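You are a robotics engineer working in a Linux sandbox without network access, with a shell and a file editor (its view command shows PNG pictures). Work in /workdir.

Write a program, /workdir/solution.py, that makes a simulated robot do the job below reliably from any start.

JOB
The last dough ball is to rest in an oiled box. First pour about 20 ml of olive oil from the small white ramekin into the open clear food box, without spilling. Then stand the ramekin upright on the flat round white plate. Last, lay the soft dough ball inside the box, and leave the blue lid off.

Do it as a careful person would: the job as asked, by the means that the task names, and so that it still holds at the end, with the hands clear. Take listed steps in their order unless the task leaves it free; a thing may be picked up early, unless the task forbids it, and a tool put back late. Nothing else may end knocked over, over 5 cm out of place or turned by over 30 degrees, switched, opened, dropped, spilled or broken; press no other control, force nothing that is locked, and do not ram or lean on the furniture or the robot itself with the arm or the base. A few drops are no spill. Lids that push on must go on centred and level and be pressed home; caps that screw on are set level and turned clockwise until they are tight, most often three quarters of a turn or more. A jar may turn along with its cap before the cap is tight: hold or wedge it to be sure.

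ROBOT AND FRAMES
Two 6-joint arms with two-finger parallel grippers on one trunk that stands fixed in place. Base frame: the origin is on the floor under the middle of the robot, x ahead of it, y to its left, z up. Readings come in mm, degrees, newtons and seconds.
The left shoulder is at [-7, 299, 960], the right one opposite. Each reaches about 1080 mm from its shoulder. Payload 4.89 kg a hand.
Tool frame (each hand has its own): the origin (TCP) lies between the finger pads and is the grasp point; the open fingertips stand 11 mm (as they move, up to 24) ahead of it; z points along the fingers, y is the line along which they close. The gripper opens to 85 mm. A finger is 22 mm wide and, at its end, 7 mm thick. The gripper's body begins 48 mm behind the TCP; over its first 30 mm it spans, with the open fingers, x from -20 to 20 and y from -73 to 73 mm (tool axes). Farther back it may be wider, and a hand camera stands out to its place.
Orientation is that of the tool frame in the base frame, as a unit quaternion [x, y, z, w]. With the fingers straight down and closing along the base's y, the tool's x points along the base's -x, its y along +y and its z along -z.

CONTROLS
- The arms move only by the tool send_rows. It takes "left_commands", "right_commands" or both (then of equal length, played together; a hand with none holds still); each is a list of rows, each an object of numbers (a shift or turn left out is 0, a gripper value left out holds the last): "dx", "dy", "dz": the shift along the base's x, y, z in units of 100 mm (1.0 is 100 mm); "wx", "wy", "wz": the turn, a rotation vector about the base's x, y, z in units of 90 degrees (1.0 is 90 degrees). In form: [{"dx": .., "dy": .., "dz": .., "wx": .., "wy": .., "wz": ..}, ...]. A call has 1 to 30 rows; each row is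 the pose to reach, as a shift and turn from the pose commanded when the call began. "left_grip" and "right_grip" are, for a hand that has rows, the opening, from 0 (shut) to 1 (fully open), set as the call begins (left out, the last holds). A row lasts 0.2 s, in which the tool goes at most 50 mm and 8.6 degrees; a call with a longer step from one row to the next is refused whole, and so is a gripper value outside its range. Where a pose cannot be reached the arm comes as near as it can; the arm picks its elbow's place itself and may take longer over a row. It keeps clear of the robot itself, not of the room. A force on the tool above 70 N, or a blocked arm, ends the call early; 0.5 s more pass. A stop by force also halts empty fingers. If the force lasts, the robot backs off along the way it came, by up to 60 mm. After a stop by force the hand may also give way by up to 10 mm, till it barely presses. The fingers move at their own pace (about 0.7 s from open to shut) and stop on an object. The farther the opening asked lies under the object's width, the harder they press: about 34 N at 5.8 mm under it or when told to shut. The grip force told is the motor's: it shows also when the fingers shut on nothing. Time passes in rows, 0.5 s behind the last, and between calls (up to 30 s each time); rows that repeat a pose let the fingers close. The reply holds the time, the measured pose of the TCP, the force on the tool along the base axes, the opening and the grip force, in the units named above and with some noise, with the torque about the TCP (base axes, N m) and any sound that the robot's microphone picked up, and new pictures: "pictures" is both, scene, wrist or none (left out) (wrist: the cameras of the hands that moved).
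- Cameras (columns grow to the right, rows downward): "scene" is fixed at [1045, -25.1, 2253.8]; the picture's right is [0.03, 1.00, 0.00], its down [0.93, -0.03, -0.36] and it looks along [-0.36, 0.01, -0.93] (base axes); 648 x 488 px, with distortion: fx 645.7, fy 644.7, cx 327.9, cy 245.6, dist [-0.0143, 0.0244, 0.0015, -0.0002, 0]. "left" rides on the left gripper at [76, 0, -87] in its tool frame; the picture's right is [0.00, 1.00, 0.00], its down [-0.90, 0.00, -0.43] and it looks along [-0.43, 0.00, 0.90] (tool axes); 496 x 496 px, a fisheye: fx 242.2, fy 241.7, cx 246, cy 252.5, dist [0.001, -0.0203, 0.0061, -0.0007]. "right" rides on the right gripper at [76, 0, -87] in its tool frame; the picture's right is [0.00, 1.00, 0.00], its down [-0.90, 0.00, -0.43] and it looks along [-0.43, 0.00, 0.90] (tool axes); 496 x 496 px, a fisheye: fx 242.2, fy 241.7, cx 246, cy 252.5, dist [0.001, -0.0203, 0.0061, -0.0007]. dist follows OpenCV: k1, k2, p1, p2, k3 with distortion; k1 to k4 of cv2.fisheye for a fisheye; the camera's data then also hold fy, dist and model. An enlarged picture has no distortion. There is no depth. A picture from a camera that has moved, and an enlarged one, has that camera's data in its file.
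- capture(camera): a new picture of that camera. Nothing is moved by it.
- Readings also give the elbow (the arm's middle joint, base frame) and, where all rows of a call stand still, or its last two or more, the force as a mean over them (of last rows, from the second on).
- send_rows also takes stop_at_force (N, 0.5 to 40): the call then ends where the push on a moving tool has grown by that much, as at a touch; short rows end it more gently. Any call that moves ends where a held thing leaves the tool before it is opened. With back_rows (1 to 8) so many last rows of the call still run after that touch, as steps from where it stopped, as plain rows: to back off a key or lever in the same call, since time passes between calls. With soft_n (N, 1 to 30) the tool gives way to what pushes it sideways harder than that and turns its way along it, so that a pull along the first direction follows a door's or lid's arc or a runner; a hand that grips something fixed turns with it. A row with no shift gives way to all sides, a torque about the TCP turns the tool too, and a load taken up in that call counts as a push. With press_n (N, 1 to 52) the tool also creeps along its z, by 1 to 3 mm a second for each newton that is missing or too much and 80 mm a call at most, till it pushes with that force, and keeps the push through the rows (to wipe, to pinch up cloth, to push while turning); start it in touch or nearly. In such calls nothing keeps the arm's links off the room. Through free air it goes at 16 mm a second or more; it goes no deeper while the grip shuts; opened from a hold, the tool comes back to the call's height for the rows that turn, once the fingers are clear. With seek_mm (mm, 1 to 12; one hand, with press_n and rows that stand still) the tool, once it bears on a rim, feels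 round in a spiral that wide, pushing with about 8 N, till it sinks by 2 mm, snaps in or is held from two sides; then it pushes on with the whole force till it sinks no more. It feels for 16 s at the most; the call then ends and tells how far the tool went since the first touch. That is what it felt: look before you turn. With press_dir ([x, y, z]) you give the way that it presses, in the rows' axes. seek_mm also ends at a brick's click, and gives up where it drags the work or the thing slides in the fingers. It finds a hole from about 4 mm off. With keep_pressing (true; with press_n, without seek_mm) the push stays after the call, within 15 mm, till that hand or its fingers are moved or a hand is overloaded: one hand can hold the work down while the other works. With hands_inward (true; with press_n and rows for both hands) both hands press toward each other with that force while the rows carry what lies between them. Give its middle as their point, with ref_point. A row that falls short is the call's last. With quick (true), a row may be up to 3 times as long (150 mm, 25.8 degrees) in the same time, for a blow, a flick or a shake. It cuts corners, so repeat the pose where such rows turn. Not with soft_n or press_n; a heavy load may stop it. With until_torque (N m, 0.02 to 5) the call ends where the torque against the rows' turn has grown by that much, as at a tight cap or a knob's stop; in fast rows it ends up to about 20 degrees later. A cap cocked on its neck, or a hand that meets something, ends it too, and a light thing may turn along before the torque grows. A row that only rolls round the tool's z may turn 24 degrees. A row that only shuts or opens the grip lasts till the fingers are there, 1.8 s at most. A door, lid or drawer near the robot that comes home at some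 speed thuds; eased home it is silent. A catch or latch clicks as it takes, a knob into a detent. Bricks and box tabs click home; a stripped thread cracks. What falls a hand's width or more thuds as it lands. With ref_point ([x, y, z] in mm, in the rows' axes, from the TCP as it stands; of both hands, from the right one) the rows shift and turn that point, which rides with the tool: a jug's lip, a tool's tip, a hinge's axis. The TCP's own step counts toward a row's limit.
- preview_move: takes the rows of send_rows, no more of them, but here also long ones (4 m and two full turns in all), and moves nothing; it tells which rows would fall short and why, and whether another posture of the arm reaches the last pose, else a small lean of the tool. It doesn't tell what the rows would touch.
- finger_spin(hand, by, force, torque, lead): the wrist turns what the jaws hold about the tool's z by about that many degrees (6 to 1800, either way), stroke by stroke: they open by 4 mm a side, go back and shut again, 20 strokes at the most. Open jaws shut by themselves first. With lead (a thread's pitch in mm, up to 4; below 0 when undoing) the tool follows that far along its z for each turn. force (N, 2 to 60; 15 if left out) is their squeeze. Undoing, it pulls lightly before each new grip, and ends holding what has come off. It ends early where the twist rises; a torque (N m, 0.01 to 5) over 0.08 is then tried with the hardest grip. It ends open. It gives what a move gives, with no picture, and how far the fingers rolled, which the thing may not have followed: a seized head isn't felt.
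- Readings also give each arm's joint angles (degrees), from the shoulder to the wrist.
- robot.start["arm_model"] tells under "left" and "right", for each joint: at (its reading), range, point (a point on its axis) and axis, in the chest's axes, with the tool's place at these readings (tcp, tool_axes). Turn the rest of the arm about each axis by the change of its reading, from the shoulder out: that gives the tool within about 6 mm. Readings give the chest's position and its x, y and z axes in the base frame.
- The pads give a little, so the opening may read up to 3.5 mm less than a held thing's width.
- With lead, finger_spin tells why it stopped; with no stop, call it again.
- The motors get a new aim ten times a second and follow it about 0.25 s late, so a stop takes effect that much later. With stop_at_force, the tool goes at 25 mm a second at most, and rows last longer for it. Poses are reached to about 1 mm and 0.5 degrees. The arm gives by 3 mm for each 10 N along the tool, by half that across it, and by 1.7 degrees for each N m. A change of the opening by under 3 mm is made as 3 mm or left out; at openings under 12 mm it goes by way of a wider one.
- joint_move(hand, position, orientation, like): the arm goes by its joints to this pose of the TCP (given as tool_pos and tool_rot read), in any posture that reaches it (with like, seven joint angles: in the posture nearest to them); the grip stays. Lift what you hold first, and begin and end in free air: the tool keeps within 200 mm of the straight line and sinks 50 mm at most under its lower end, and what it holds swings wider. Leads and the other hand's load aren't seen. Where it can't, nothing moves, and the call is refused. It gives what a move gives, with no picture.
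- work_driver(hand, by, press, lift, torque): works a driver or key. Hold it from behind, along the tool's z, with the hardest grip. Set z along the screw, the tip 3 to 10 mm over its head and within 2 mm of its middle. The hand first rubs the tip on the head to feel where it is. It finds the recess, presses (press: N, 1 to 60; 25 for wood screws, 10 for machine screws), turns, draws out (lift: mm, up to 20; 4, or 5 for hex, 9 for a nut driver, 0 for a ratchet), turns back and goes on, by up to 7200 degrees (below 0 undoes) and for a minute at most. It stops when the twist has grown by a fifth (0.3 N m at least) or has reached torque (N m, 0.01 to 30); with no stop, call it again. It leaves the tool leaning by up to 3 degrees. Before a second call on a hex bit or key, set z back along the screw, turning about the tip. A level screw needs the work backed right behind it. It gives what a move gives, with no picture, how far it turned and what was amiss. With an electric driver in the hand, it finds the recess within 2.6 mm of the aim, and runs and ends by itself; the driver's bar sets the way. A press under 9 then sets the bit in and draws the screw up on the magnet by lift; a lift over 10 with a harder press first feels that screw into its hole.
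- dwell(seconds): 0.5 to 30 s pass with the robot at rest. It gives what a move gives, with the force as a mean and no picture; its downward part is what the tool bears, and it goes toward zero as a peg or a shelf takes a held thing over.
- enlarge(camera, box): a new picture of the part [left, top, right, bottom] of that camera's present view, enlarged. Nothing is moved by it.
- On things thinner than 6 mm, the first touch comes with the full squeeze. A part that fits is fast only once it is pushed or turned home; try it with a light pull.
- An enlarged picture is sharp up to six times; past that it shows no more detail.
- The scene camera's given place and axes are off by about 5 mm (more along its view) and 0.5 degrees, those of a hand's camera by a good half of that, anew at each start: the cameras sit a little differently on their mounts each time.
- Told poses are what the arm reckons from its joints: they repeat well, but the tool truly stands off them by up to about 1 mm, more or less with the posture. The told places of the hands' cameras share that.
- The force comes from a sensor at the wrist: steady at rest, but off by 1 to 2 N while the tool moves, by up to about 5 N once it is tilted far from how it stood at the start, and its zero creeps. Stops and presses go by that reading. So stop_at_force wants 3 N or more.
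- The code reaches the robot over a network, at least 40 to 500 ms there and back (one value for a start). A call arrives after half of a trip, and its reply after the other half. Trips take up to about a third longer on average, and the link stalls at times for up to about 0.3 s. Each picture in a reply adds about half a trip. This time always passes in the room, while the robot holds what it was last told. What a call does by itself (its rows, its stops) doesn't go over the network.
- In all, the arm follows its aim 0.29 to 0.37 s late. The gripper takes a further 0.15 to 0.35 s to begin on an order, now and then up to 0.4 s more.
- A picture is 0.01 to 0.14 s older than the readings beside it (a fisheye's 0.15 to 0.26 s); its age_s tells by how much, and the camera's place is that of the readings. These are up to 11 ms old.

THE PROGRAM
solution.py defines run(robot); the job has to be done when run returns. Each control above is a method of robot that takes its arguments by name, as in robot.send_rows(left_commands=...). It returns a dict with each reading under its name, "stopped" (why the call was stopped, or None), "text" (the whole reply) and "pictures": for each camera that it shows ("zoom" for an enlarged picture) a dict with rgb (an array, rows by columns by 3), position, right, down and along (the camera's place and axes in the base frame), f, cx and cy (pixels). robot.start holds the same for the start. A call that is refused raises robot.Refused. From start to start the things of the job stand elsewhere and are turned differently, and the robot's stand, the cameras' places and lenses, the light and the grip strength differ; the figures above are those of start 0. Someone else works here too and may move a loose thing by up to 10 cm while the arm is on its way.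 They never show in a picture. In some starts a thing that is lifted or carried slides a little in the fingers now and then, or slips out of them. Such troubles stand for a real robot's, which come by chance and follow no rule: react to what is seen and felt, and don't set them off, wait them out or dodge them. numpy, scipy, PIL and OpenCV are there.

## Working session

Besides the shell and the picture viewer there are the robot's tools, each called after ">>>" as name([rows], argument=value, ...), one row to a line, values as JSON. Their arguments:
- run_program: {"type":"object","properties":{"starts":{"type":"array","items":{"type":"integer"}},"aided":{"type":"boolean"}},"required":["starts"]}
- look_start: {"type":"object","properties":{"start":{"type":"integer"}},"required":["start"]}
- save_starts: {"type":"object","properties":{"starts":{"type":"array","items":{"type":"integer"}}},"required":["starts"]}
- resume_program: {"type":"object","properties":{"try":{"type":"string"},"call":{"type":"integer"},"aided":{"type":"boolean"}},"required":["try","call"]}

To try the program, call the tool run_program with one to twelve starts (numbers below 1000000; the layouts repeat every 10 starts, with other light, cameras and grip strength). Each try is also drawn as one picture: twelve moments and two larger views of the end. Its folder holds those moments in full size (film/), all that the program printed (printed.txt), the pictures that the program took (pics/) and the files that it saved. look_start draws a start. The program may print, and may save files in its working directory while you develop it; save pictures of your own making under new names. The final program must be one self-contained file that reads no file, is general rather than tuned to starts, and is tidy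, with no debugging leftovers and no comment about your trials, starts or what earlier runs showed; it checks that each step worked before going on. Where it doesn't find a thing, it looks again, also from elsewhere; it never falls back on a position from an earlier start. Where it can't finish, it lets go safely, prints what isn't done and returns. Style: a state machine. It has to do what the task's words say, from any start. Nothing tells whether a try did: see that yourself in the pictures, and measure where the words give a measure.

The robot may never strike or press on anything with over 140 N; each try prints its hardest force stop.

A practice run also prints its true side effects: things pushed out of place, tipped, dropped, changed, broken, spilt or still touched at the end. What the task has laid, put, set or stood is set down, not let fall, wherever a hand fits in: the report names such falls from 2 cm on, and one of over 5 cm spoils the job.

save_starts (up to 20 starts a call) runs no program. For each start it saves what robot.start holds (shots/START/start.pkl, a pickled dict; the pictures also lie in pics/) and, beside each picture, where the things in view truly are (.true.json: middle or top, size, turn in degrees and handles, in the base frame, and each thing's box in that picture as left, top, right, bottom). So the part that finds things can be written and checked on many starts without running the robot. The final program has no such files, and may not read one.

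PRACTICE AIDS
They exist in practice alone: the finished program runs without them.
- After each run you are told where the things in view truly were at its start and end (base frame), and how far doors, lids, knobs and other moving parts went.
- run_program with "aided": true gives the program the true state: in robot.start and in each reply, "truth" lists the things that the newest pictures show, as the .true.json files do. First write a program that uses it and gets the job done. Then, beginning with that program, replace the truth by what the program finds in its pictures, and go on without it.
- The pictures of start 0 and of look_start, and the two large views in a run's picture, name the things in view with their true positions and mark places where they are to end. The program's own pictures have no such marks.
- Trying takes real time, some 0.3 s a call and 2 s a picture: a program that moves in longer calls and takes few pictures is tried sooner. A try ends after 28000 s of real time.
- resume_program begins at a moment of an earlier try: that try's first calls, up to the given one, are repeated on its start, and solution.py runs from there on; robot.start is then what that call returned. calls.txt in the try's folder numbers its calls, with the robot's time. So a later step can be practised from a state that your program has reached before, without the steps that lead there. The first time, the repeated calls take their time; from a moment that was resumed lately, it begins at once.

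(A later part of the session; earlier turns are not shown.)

```bash
cd /workdir; cat work/fit0.py; echo -----; cat work/mont.py; echo ----; cat shots/0/pics/000_scene.true.json; cat shots/0/pics/000_scene.json; cat shots/0/pics/000_left.json
```

```text
import sys, pickle, numpy as np, cv2
sys.path.insert(0,'work')
from lib0 import *
from scipy.optimize import least_squares
from scipy.ndimage import map_coordinates, gaussian_filter
def circ(c, r, z, a): return np.stack([c[0]+r*np.cos(a), c[1]+r*np.sin(a), np.full_like(a, z)], -1)
def chans(p):
    f = np.log(gaussian_filter(p['rgb'].astype(float), (1,1,0)) + 4)
    return dict(rb=f[...,0]-f[...,2], lum=f.mean(-1), gb=f[...,1]-f[...,2], r=f[...,0])
def edges(img, q, n, span, sign):
    t = np.arange(-span, span+.01, .5)
    P = q[:,None] + t[None,:,None]*n[:,None]
    v = map_coordinates(img, [P[...,1], P[...,0]], order=1, mode='nearest')
    g = np.gradient(v, axis=1)*sign
    i = g.argmax(1)
    return q + t[i][:,None]*n, g.max(1)
def adj(p, m):
    A = np.array([p['right'], p['down'], p['along']]).T
    B = A @ Rot.from_rotvec(m[3:], degrees=True).as_matrix()
    return dict(p, position=p['position'] + A @ m[:3], right=B[:,0], down=B[:,1], along=B[:,2])
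def back(p, q, z):
    d = (q[:,:1]-p['cx'])/p['f']*p['right'] + (q[:,1:]-p['cy'])/p['f']*p['down'] + p['along']
    return p['position'] + d*((z-p['position'][2])/d[:,2:])
np.set_printoptions(suppress=True,linewidth=200)
if __name__ == '__main__':
  for s, c in ((0,(679,12)),(1,(590,100)),(2,(666,70)),(3,(736,69)),(4,(682,78)),(5,(715,61)),(6,(642,-6)),(7,(615,-43)),(10,(679,12)),(11,(590,100))):
    V = [pickle.load(open(f'runs/006_start{s}/v{i}.pkl','rb')) for i in range(6 if s==0 else 3)]
    C = [chans(p) for p in V]
    x = np.array([0,0,0,0,0,0, 44.5,943, 38.7,945, 35.5,911.])
    a = np.linspace(0, 2*np.pi, 120, endpoint=False)
    for it, span in enumerate((25,12,6,4)):
        obs = []
        for p, ch in zip(V, C):
            pp = adj(p, x[:6]); az = np.arctan2(*(pp['position'][:2]-c)[::-1]); off = np.hypot(*(pp['position'][:2]-c))
            rel = np.cos(a-az)
            for k, (name, sign, m) in enumerate((('rb', -1, rel < (2 if off<30 else 0.1)), ('r', 1, rel > (2 if off<30 else .75)), ('r', 1, rel < (2 if off<30 else -0.2)))):
                if not m.any(): continue
                r, z = x[6+2*k:8+2*k]
                q = project(pp, circ(c, r, z, a[m])); n = project(pp, circ(c, r+1, z, a[m])) - q; n /= np.linalg.norm(n,axis=1)[:,None]
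                e, g = edges(ch[name], q, n, span, sign); obs.append((p, k, e, a[m]))
        def res(x):
            o = [(np.hypot(*(back(adj(p, x[:6]), e, x[7+2*k])[:,:2]-c).T)/x[6+2*k] - 1)*40 for p,k,e,_ in obs]
            return np.r_[np.concatenate(o), np.repeat(np.r_[x[:3]*.02, x[3:6]*.1, (x[7]-943.5)*.2, (x[6]-44.5)*.3, (x[9]-945)*.05],30)]
        x = least_squares(res, x, loss='soft_l1', f_scale=.2).x
    print(s, x.round(2), np.median(np.abs(res(x))).round(3))
    if s in (0,1):
        p,k,e,aa = obs[0]; rr = np.hypot(*(back(adj(p, x[:6]), e, x[7])[:,:2]-c).T); print(rr[::4].round(1))
        p,k,e,aa = obs[1]; rr = np.hypot(*(back(adj(p, x[:6]), e, x[11])[:,:2]-c).T); print(rr[::4].round(1))
-----
import sys
from PIL import Image
out=sys.argv[1]; cols=int(sys.argv[2]); size=int(sys.argv[3]); fs=sys.argv[4:]
ims=[Image.open(f).convert('RGB') for f in fs]
ims=[i.resize((size,int(size*i.height/i.width)),Image.LANCZOS) for i in ims]
h=max(i.height for i in ims); rows=(len(ims)+cols-1)//cols
W=Image.new('RGB',(size*cols,h*rows))
for k,i in enumerate(ims): W.paste(i,((k%cols)*size,(k//cols)*h))
W.save(out)
----
{"time_s": 0.0, "things": [{"name": "oil ramekin", "centre": [679.0, 12.0, 923.0], "size": [90.0, 88.0, 46.0], "yaw": 70.0, "tilt": 0, "foot_top_z": [900.0, 946.0], "box": [313, 286, 356, 331]}, {"name": "food box", "centre": [607.0, -184.0, 934.0], "size": [182.0, 157.0, 68.0], "yaw": -2.0, "tilt": 0, "foot_top_z": [900.0, 968.0], "box": [199, 233, 277, 320]}, {"name": "side plate", "centre": [650.0, 230.0, 910.0], "size": [200.0, 197.0, 20.0], "yaw": -90.0, "tilt": 0, "foot_top_z": [900.0, 920.0], "box": [389, 249, 482, 337]}, {"name": "dough ball", "centre": [885.0, -229.0, 917.0], "corners": [[953.0, -244.0, 911.0], [888.0, -157.0, 911.0], [819.0, -255.0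, 911.0], [869.0, -299.0, 911.0]], "top_z": 938.0, "box": [184, 380, 256, 451]}]}{"position": [1045.0, -25.1, 2253.8], "right": [0.0329, 0.9995, 0.0], "down": [0.934, -0.0307, -0.3559], "along": [-0.3557, 0.0117, -0.9345], "f": 645.7, "cx": 327.9, "cy": 245.6, "fy": 644.7, "dist": [-0.0143, 0.0244, 0.0015, -0.0002, 0], "model": "radial", "age_s": 0.101}{"position": [300.6, 91.0, 1390.8], "right": [-0.0004, 1.0, -0.0003], "down": [0.9029, 0.0006, 0.4298], "along": [0.4298, -0.0001, -0.9029], "f": 242.2, "cx": 246.0, "cy": 252.5, "fy": 241.7, "dist": [0.001, -0.0203, 0.0061, -0.0007], "model": "fisheye", "age_s": 0.211}
```

```bash
cd /workdir; python3 work/mont.py work/m0.png 4 480 $(for s in 0 1 2 3 4 5 6 7 8 9 10 11; do echo shots/$s/pics/000_scene.png; done); python3 work/mont.py work/m1.png 4 400 $(for s in 0 1 2 3 4 5; do echo shots/$s/pics/000_left.png shots/$s/pics/000_right.png; done); cat work/boxo.py | head -50
```

```text
import sys; sys.path.insert(0,'work')
from fit0 import *
ims=[]
for s,n in ((22,'r_box'),(28,'r_box'),(22,'l_obs')):
    T=pickle.load(open(f'runs/008_start{s}/truth.pkl','rb')); t=thing(T,'food box')
    p=pickle.load(open(f'runs/008_start{s}/{n}.pkl','rb'))
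    row=[]
    for z in (968,903):
        g=np.arange(-110,110.1,.5); X,Y=np.meshgrid(g,g); P=Rz(t['yaw']).apply(np.c_[X.ravel(),Y.ravel(),0*X.ravel()])+[*t['centre'][:2],z]
        q=project(p,P).reshape(len(g),len(g),2).astype(np.float32)
        o=cv2.remap(p['rgb'],q[...,0],q[...,1],cv2.INTER_CUBIC).astype(float)
        o=np.clip((o-np.median(o))*4+140,0,255).astype(np.uint8)
        for k in range(-100,101,10):
            i=int((k+110)*2); cv2.line(o,(i,216),(i,224),(255,0,0),1); cv2.line(o,(216,i),(224,i),(255,0,0),1)
        row.append(o)
    ims.append(np.vstack(row))
Image.fromarray(np.hstack(ims)).save('work/a.png')
```

View /workdir/work/m0.png

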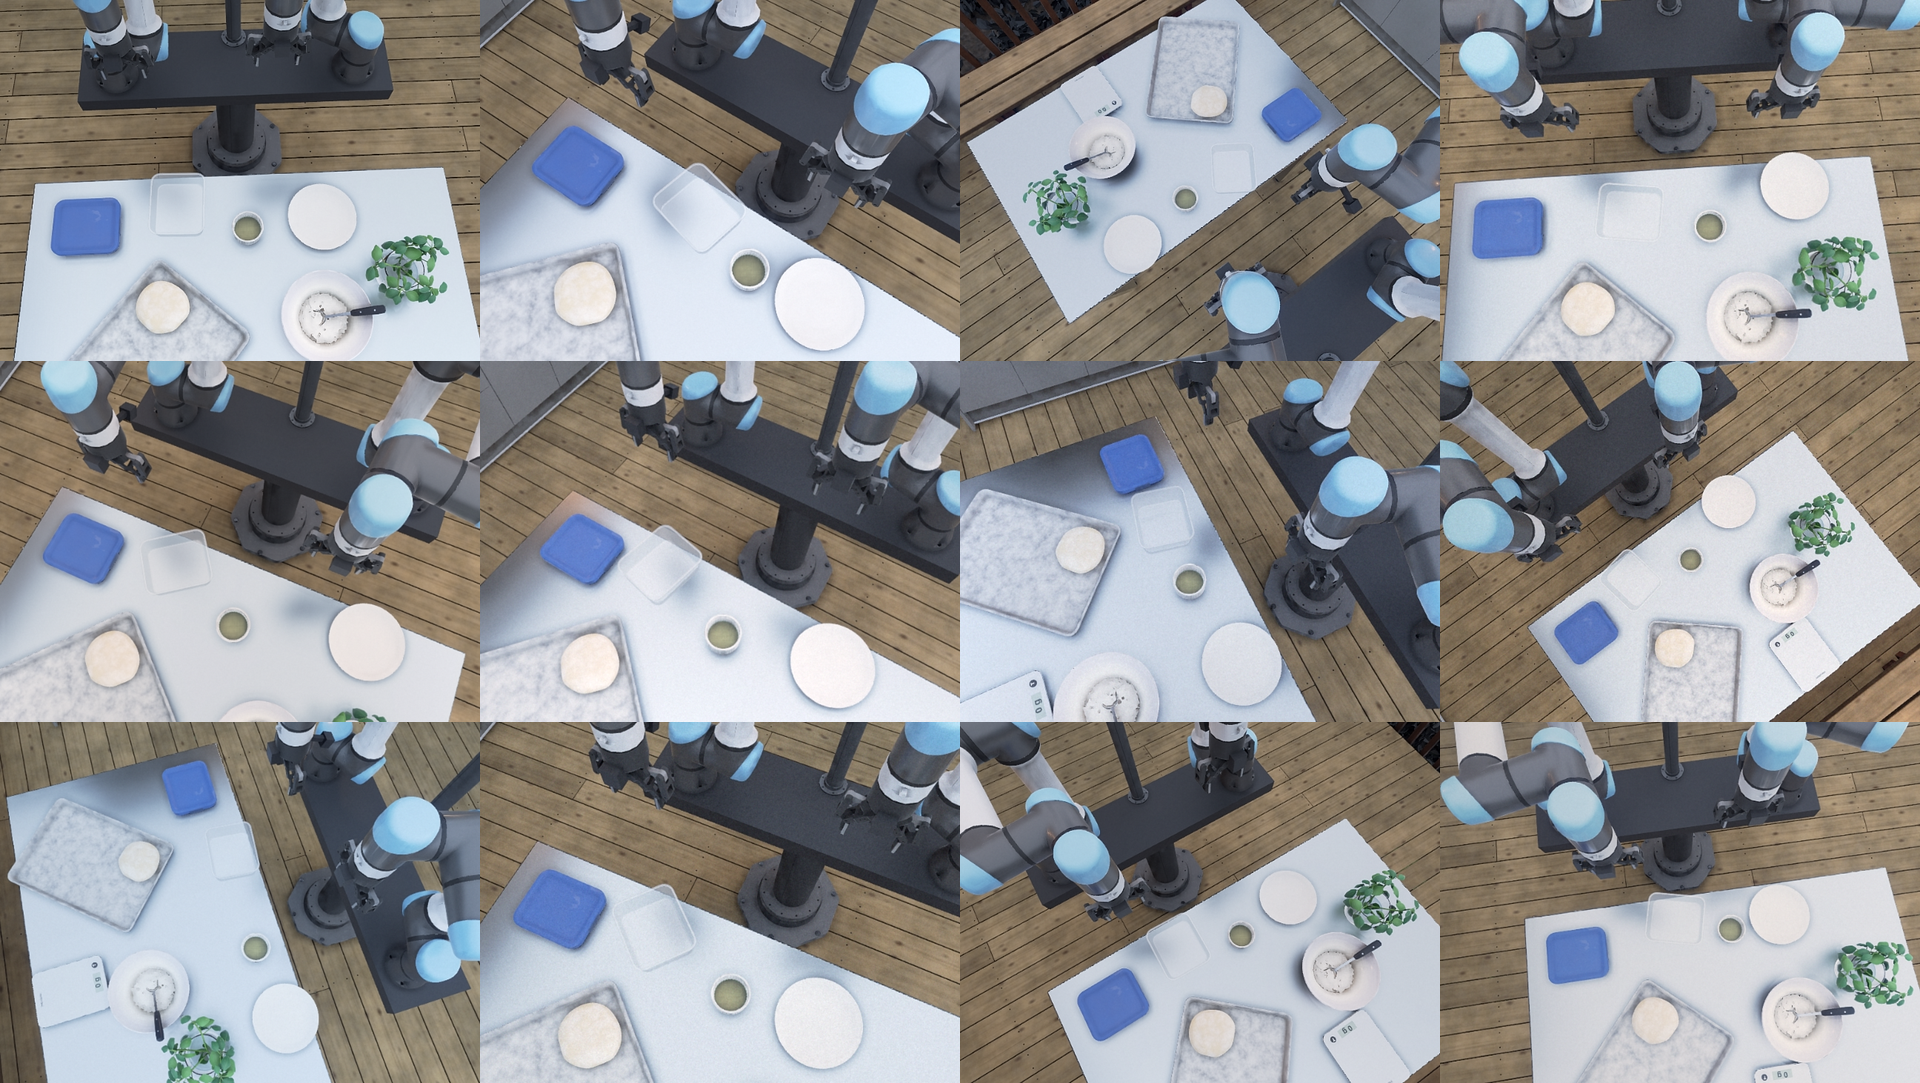

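View /workdir/work/m1.png

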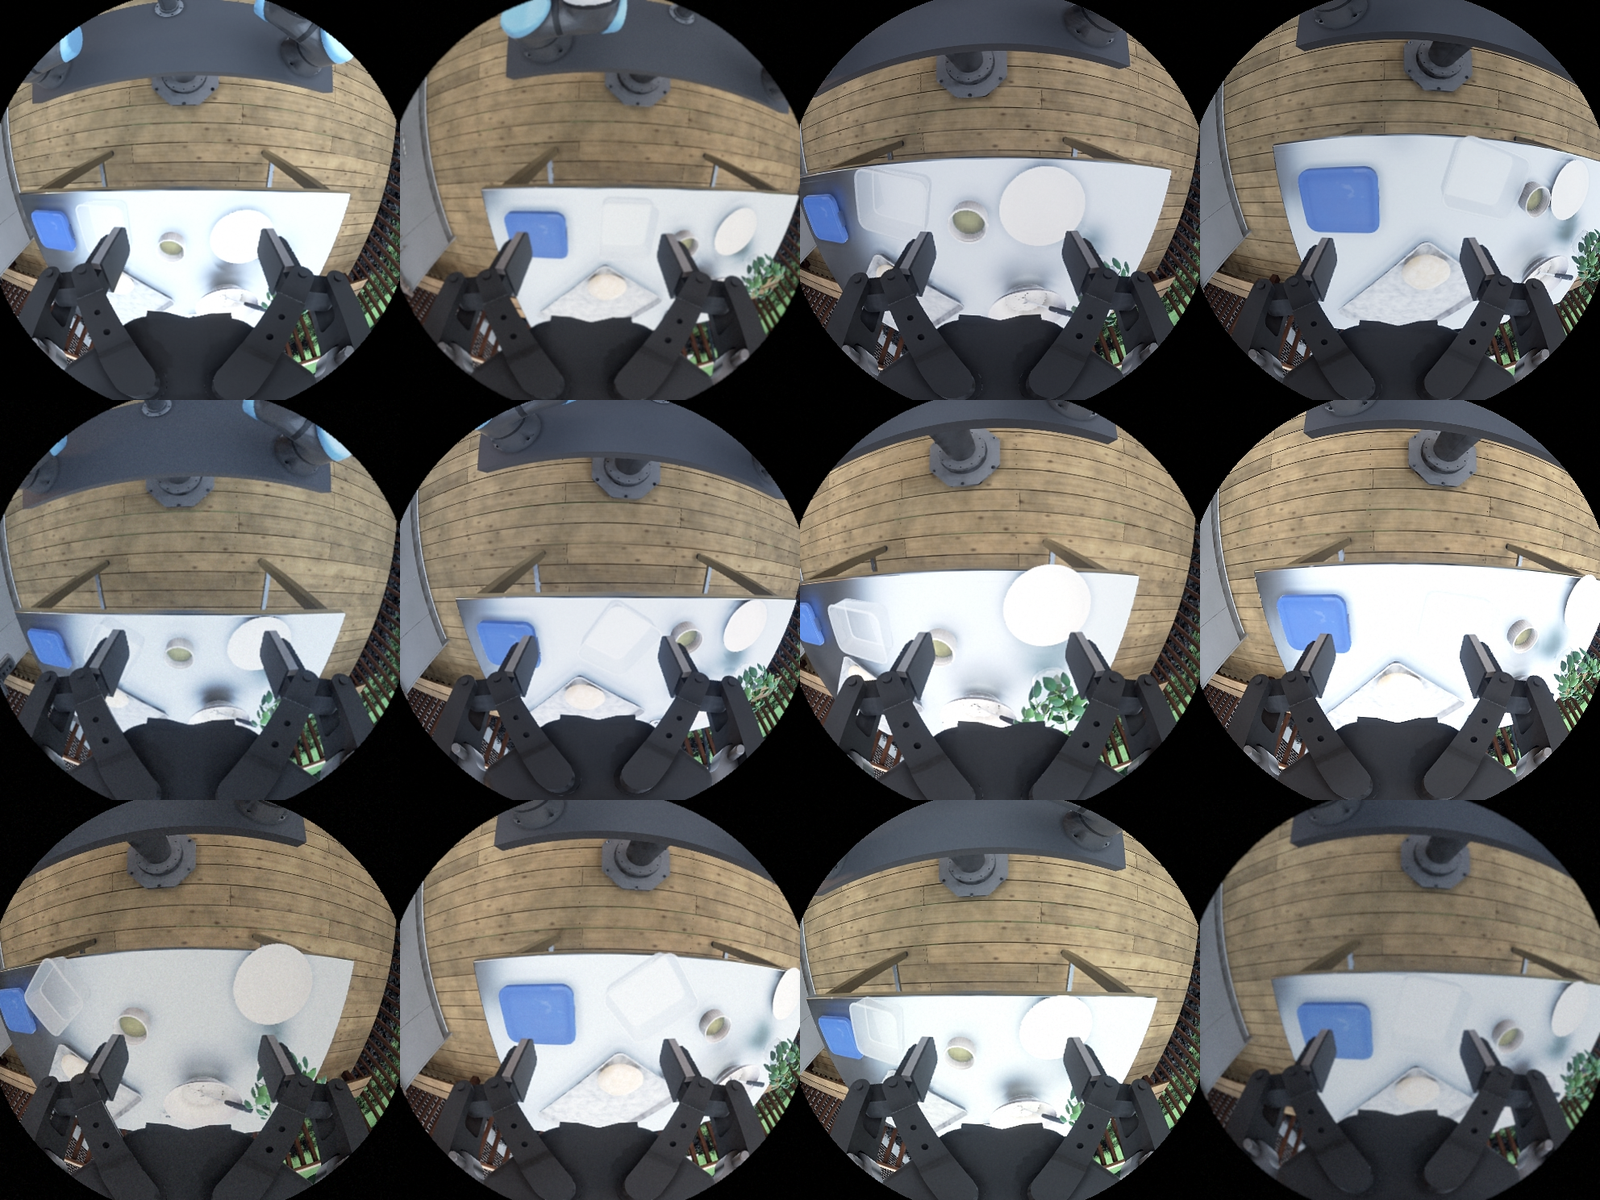

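```bash
cd /workdir; python3 work/mont.py work/m0.png 5 380 $(for s in 0 21 22 23 24 25 26 27 28 29; do echo runs/008_start$s/s_box.png; done) $(for s in 0 21 22 23 24 25 26 27 28 29; do echo runs/008_start$s/s_full.png; done); python3 work/mont.py work/m1.png 5 380 $(for s in 0 21 22 23 24 25 26 27 28 29; do echo runs/008_start$s/r_box.png; done) $(for s in 0 21 22 23 24 25 26 27 28 29; do echo runs/008_start$s/r_obs.png; done); ls runs/008_start0
```

```text
calls.txt
film
film.png
l_obs.pkl
l_obs.png
l_obs_f.pkl
l_obs_f.png
l_plate.pkl
l_plate.png
l_plate_f.pkl
l_plate_f.png
pics
printed.txt
r_box.pkl
r_box.png
r_box_f.pkl
r_box_f.png
r_dough.pkl
r_dough.png
r_dough_f.pkl
r_dough_f.png
r_obs.pkl
r_obs.png
r_obs_f.pkl
r_obs_f.png
s_box.pkl
s_box.png
s_full.pkl
solution.py
truth.pklTraceback (most recent call last):
  File "/workdir/work/mont.py", line 4, in <module>
    ims=[Image.open(f).convert('RGB') for f in fs]
         ~~~~~~~~~~^^^
    fp = builtins.open(filename, "rb")
FileNotFoundError: [Errno 2] No such file or directory: 'runs/008_start0/s_full.png'
```

View /workdir/work/m0.png

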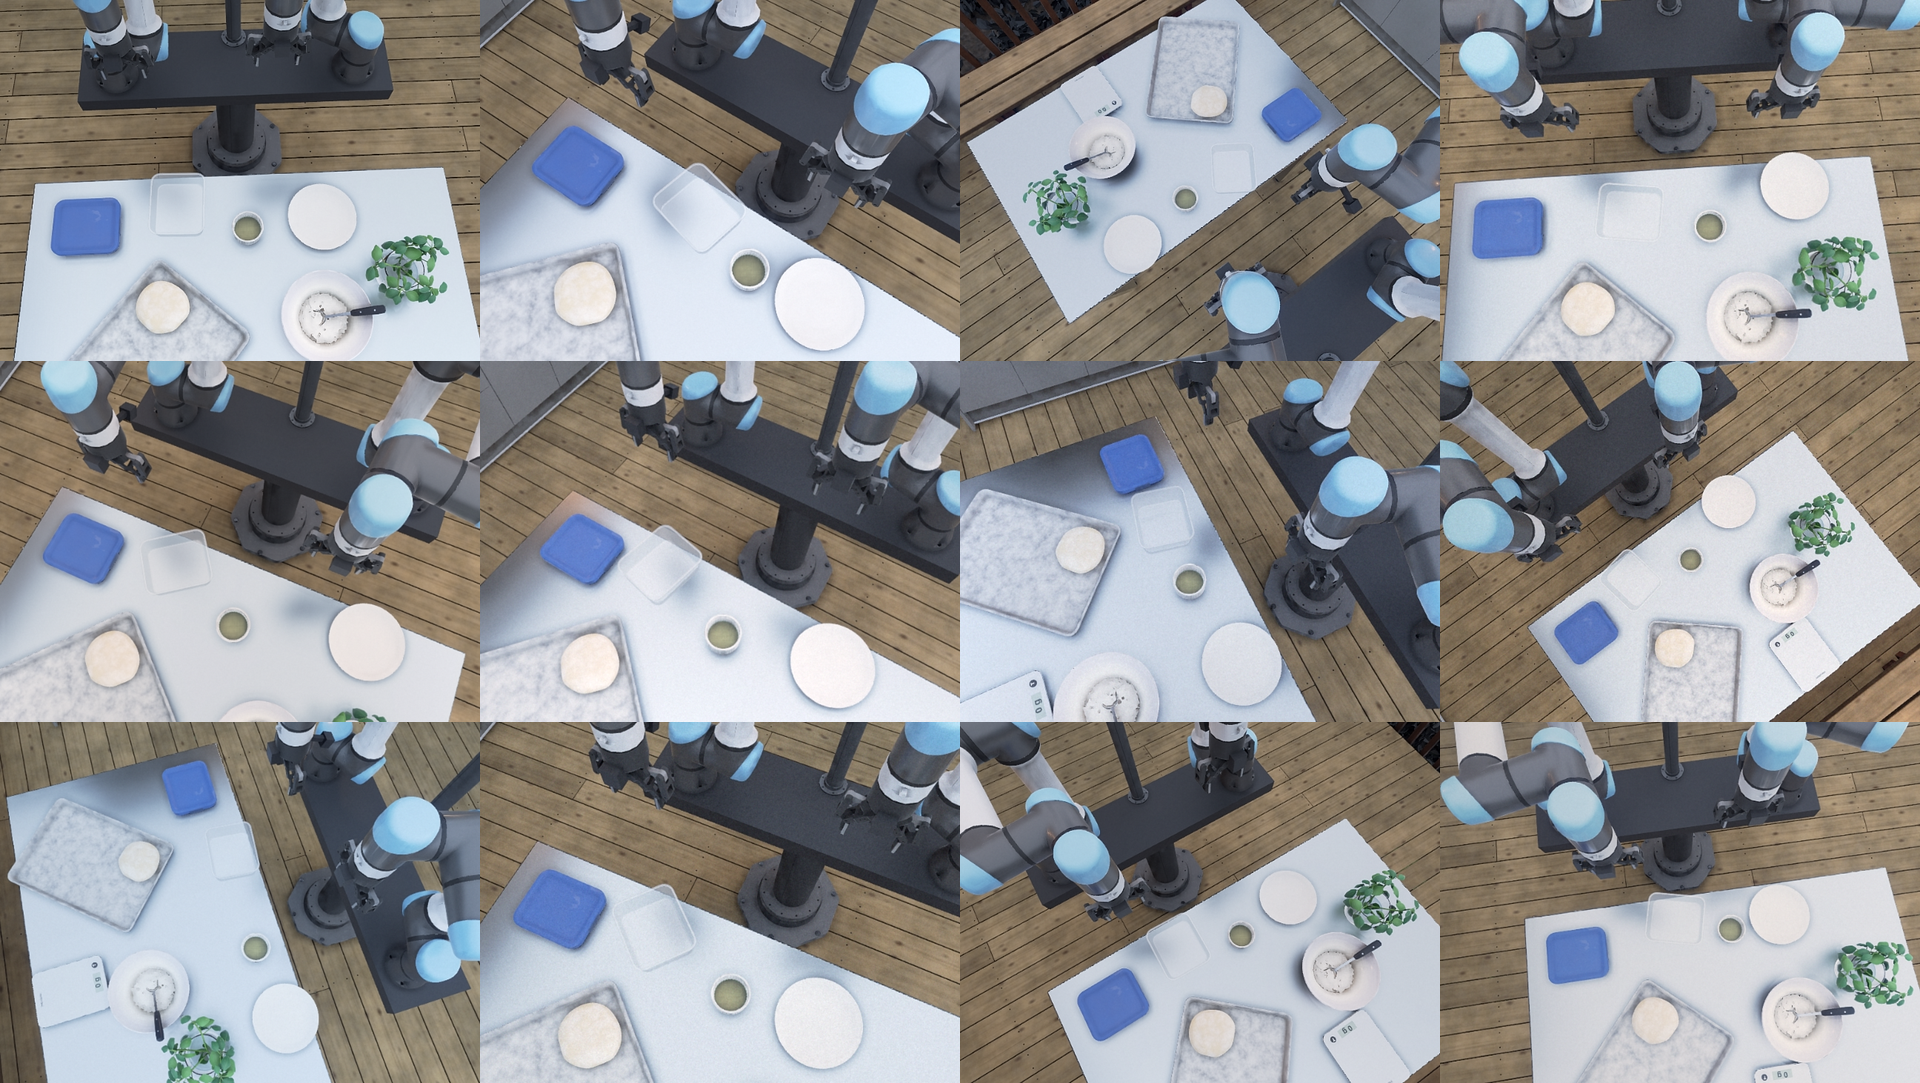

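View /workdir/work/m1.png

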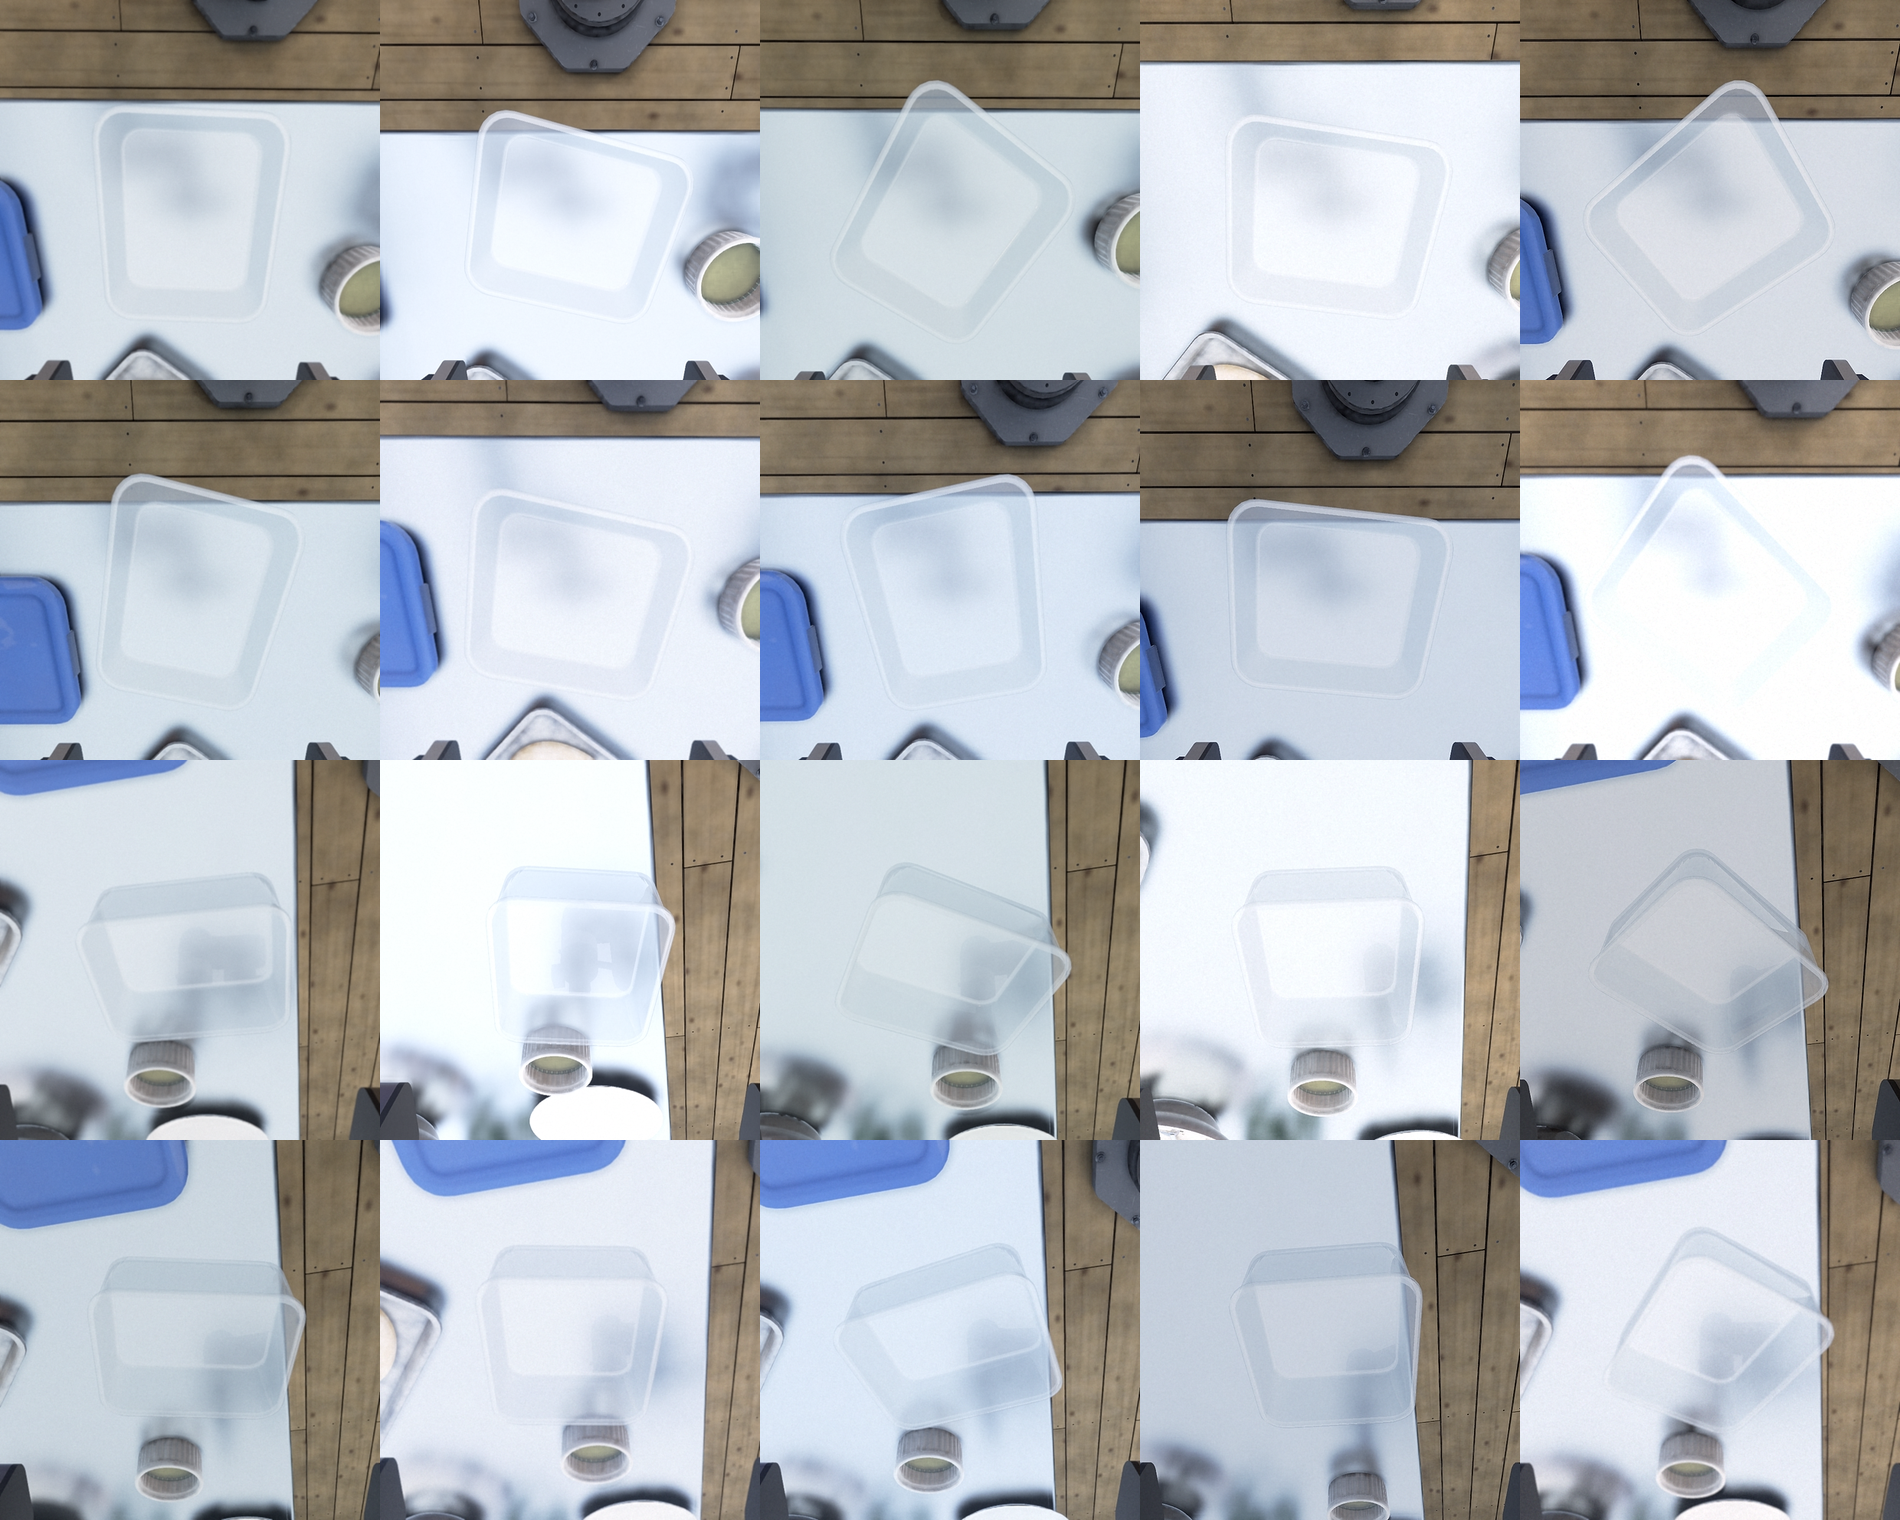

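```bash
cd /workdir; ls runs/012_start0/pics | head -40; cat runs/012_start0/calls.txt | cut -c1-200 | head -30; cat runs/012_start0/pics/$(ls runs/012_start0/pics | grep zoom | grep json | head -1); python3 -c "
import pickle
s=pickle.load(open('shots/0/start.pkl','rb'))
print(s.keys()); print(s['arm_model']); print({k:(v if k!='rgb' else v.shape) for k,v in s['pictures']['left'].items()})
"
```

```text
000_left.json
000_left.png
000_right.json
000_right.png
000_scene.json
000_scene.png
011_left.json
011_left.png
012_zoom.json
012_zoom.png
013_scene.json
013_scene.png
016_left.json
016_left.png
017_zoom.json
017_zoom.png
018_scene.json
018_scene.png
022_left.json
022_left.png
023_zoom.json
023_zoom.png
024_scene.json
024_scene.png
033_left.json
033_left.png
034_zoom.json
034_zoom.png
035_scene.json
035_scene.png
037_right.json
037_right.png
038_zoom.json
038_zoom.png
041_scene.json
041_scene.png
1 2.7 s send_rows
2 6.2 s send_rows
3 8.0 s send_rows
4 11.7 s send_rows
5 15.5 s send_rows
6 18.6 s send_rows
7 21.6 s send_rows
8 21.7 s capture
9 22.2 s enlarge
10 22.6 s capture
11 31.5 s dwell
12 31.7 s capture
13 32.1 s enlarge
14 32.5 s capture
15 36.5 s send_rows
16 39.9 s send_rows
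17 40.1 s capture
18 40.6 s enlarge
19 41.0 s capture
20 44.1 s send_rows
21 45.9 s send_rows
22 47.5 s send_rows
23 49.1 s send_rows
24 52.8 s send_rows
25 56.6 s send_rows
26 56.8 s capture
27 57.2 s enlarge
28 57.7 s capture
29 59.4 s send_rows
30 59.6 s capture
{"position": [613.3, 2.4, 1123.1], "right": [-0.4168, 0.4915, -0.7646], "down": [0.4797, 0.8335, 0.2742], "along": [0.7721, -0.2526, -0.5832], "f": 480.2, "cx": 543.6, "cy": 495.3, "age_s": 0.225}dict_keys(['stopped', 'text', 'time_s', 'left_tool_pos', 'left_tool_rot', 'left_wrist_force', 'left_moment', 'left_gripper_width', 'left_grasp_force', 'left_joint angles', 'left_elbow', 'right_tool_pos', 'right_tool_rot', 'right_wrist_force', 'right_moment', 'right_gripper_width', 'right_grasp_force', 'right_joint angles', 'right_elbow', 'chest position', 'chest axes', 'pictures', 'arm_model'])
{'left': {'at': [28.95, -2.72, 0.0, 68.36, 65.6, 90.01, 28.96], 'range': [[-170.0, 170.0], [-95.0, 112.0], [0.0, 0.0], [2.0, 164.0], [-66.0, 273.0], [-170.0, 170.0], [-175.0, 175.0]], 'point': [[60.0, 420.0, 0.0], [-6.8, 299.2, 0.0], [-6.8, 299.2, 0.0], [38.9, 423.6, 424.5], [351.4, 250.8, 586.2], [290.0, 139.7, 586.2], [377.4, 91.3, 486.1]], 'axis': [[0.0, 0.0, -1.0], [0.484, 0.8751, 0.0], [0.0, 0.0, 0.0], [0.484, 0.8751, 0.0], [-0.484, -0.8751, 0.0], [0.8751, -0.484, -0.0007], [0.0005, -0.0005, 1.0]], 'slides': [False, False, False, False, False, False, False], 'tcp': [377.4, 91.4, 344.1], 'tool_axes': [[-1.0, -0.0002, 0.0005], [-0.0002, 1.0, 0.0005], [-0.0005, 0.0005, -1.0]]}, 'right': {'at': [3.36, -15.36, 0.0, 79.82, 64.5, 89.95, 3.45], 'range': [[-170.0, 170.0], [-95.0, 112.0], [0.0, 0.0], [2.0, 164.0], [-66.0, 273.0], [-170.0, 170.0], [-175.0, 175.0]], 'point': [[60.0, -420.0, 0.0], [51.9, -282.2, 0.0], [51.9, -282.2, 0.0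], [-52.8, -419.6, 409.8], [300.3, -398.9, 578.8], [292.9, -272.1, 578.8], [392.7, -266.1, 478.9]], 'axis': [[0.0, 0.0, 1.0], [-0.0587, 0.9983, 0.0], [0.0, 0.0, 0.0], [-0.0587, 0.9983, 0.0], [0.0587, -0.9983, 0.0], [-0.9983, -0.0587, -0.0006], [0.0006, 0.001, -1.0]], 'slides': [False, False, False, False, False, False, False], 'tcp': [392.8, -266.0, 336.8], 'tool_axes': [[-1.0, 0.0016, -0.0006], [0.0016, 1.0, 0.001], [0.0006, 0.001, -1.0]]}}
{'position': array([ 300.6,   91. , 1390.8]), 'right': array([-4.e-04,  1.e+00, -3.e-04]), 'down': array([9.029e-01, 6.000e-04, 4.298e-01]), 'along': array([ 4.298e-01, -1.000e-04, -9.029e-01]), 'f': 242.2, 'cx': 246.0, 'cy': 252.5, 'fy': 241.7, 'dist': array([ 0.001 , -0.0203,  0.0061, -0.0007]), 'model': 'fisheye', 'age_s': 0.211, 'rgb': (496, 496, 3)}
```

```bash
cd /workdir; python3 work/mont.py work/m0.png 5 380 $(for s in 0 21 22 23 24 25 26 27 28 29; do echo runs/008_start$s/s_box.png; done) $(for s in 0 21 22 23 24 25 26 27 28 29; do echo runs/008_start$s/l_plate.png; done)  $(for s in 0 21 22 23 24 ; do echo runs/008_start$s/r_dough.png; done)
```

```text
(no output)
```

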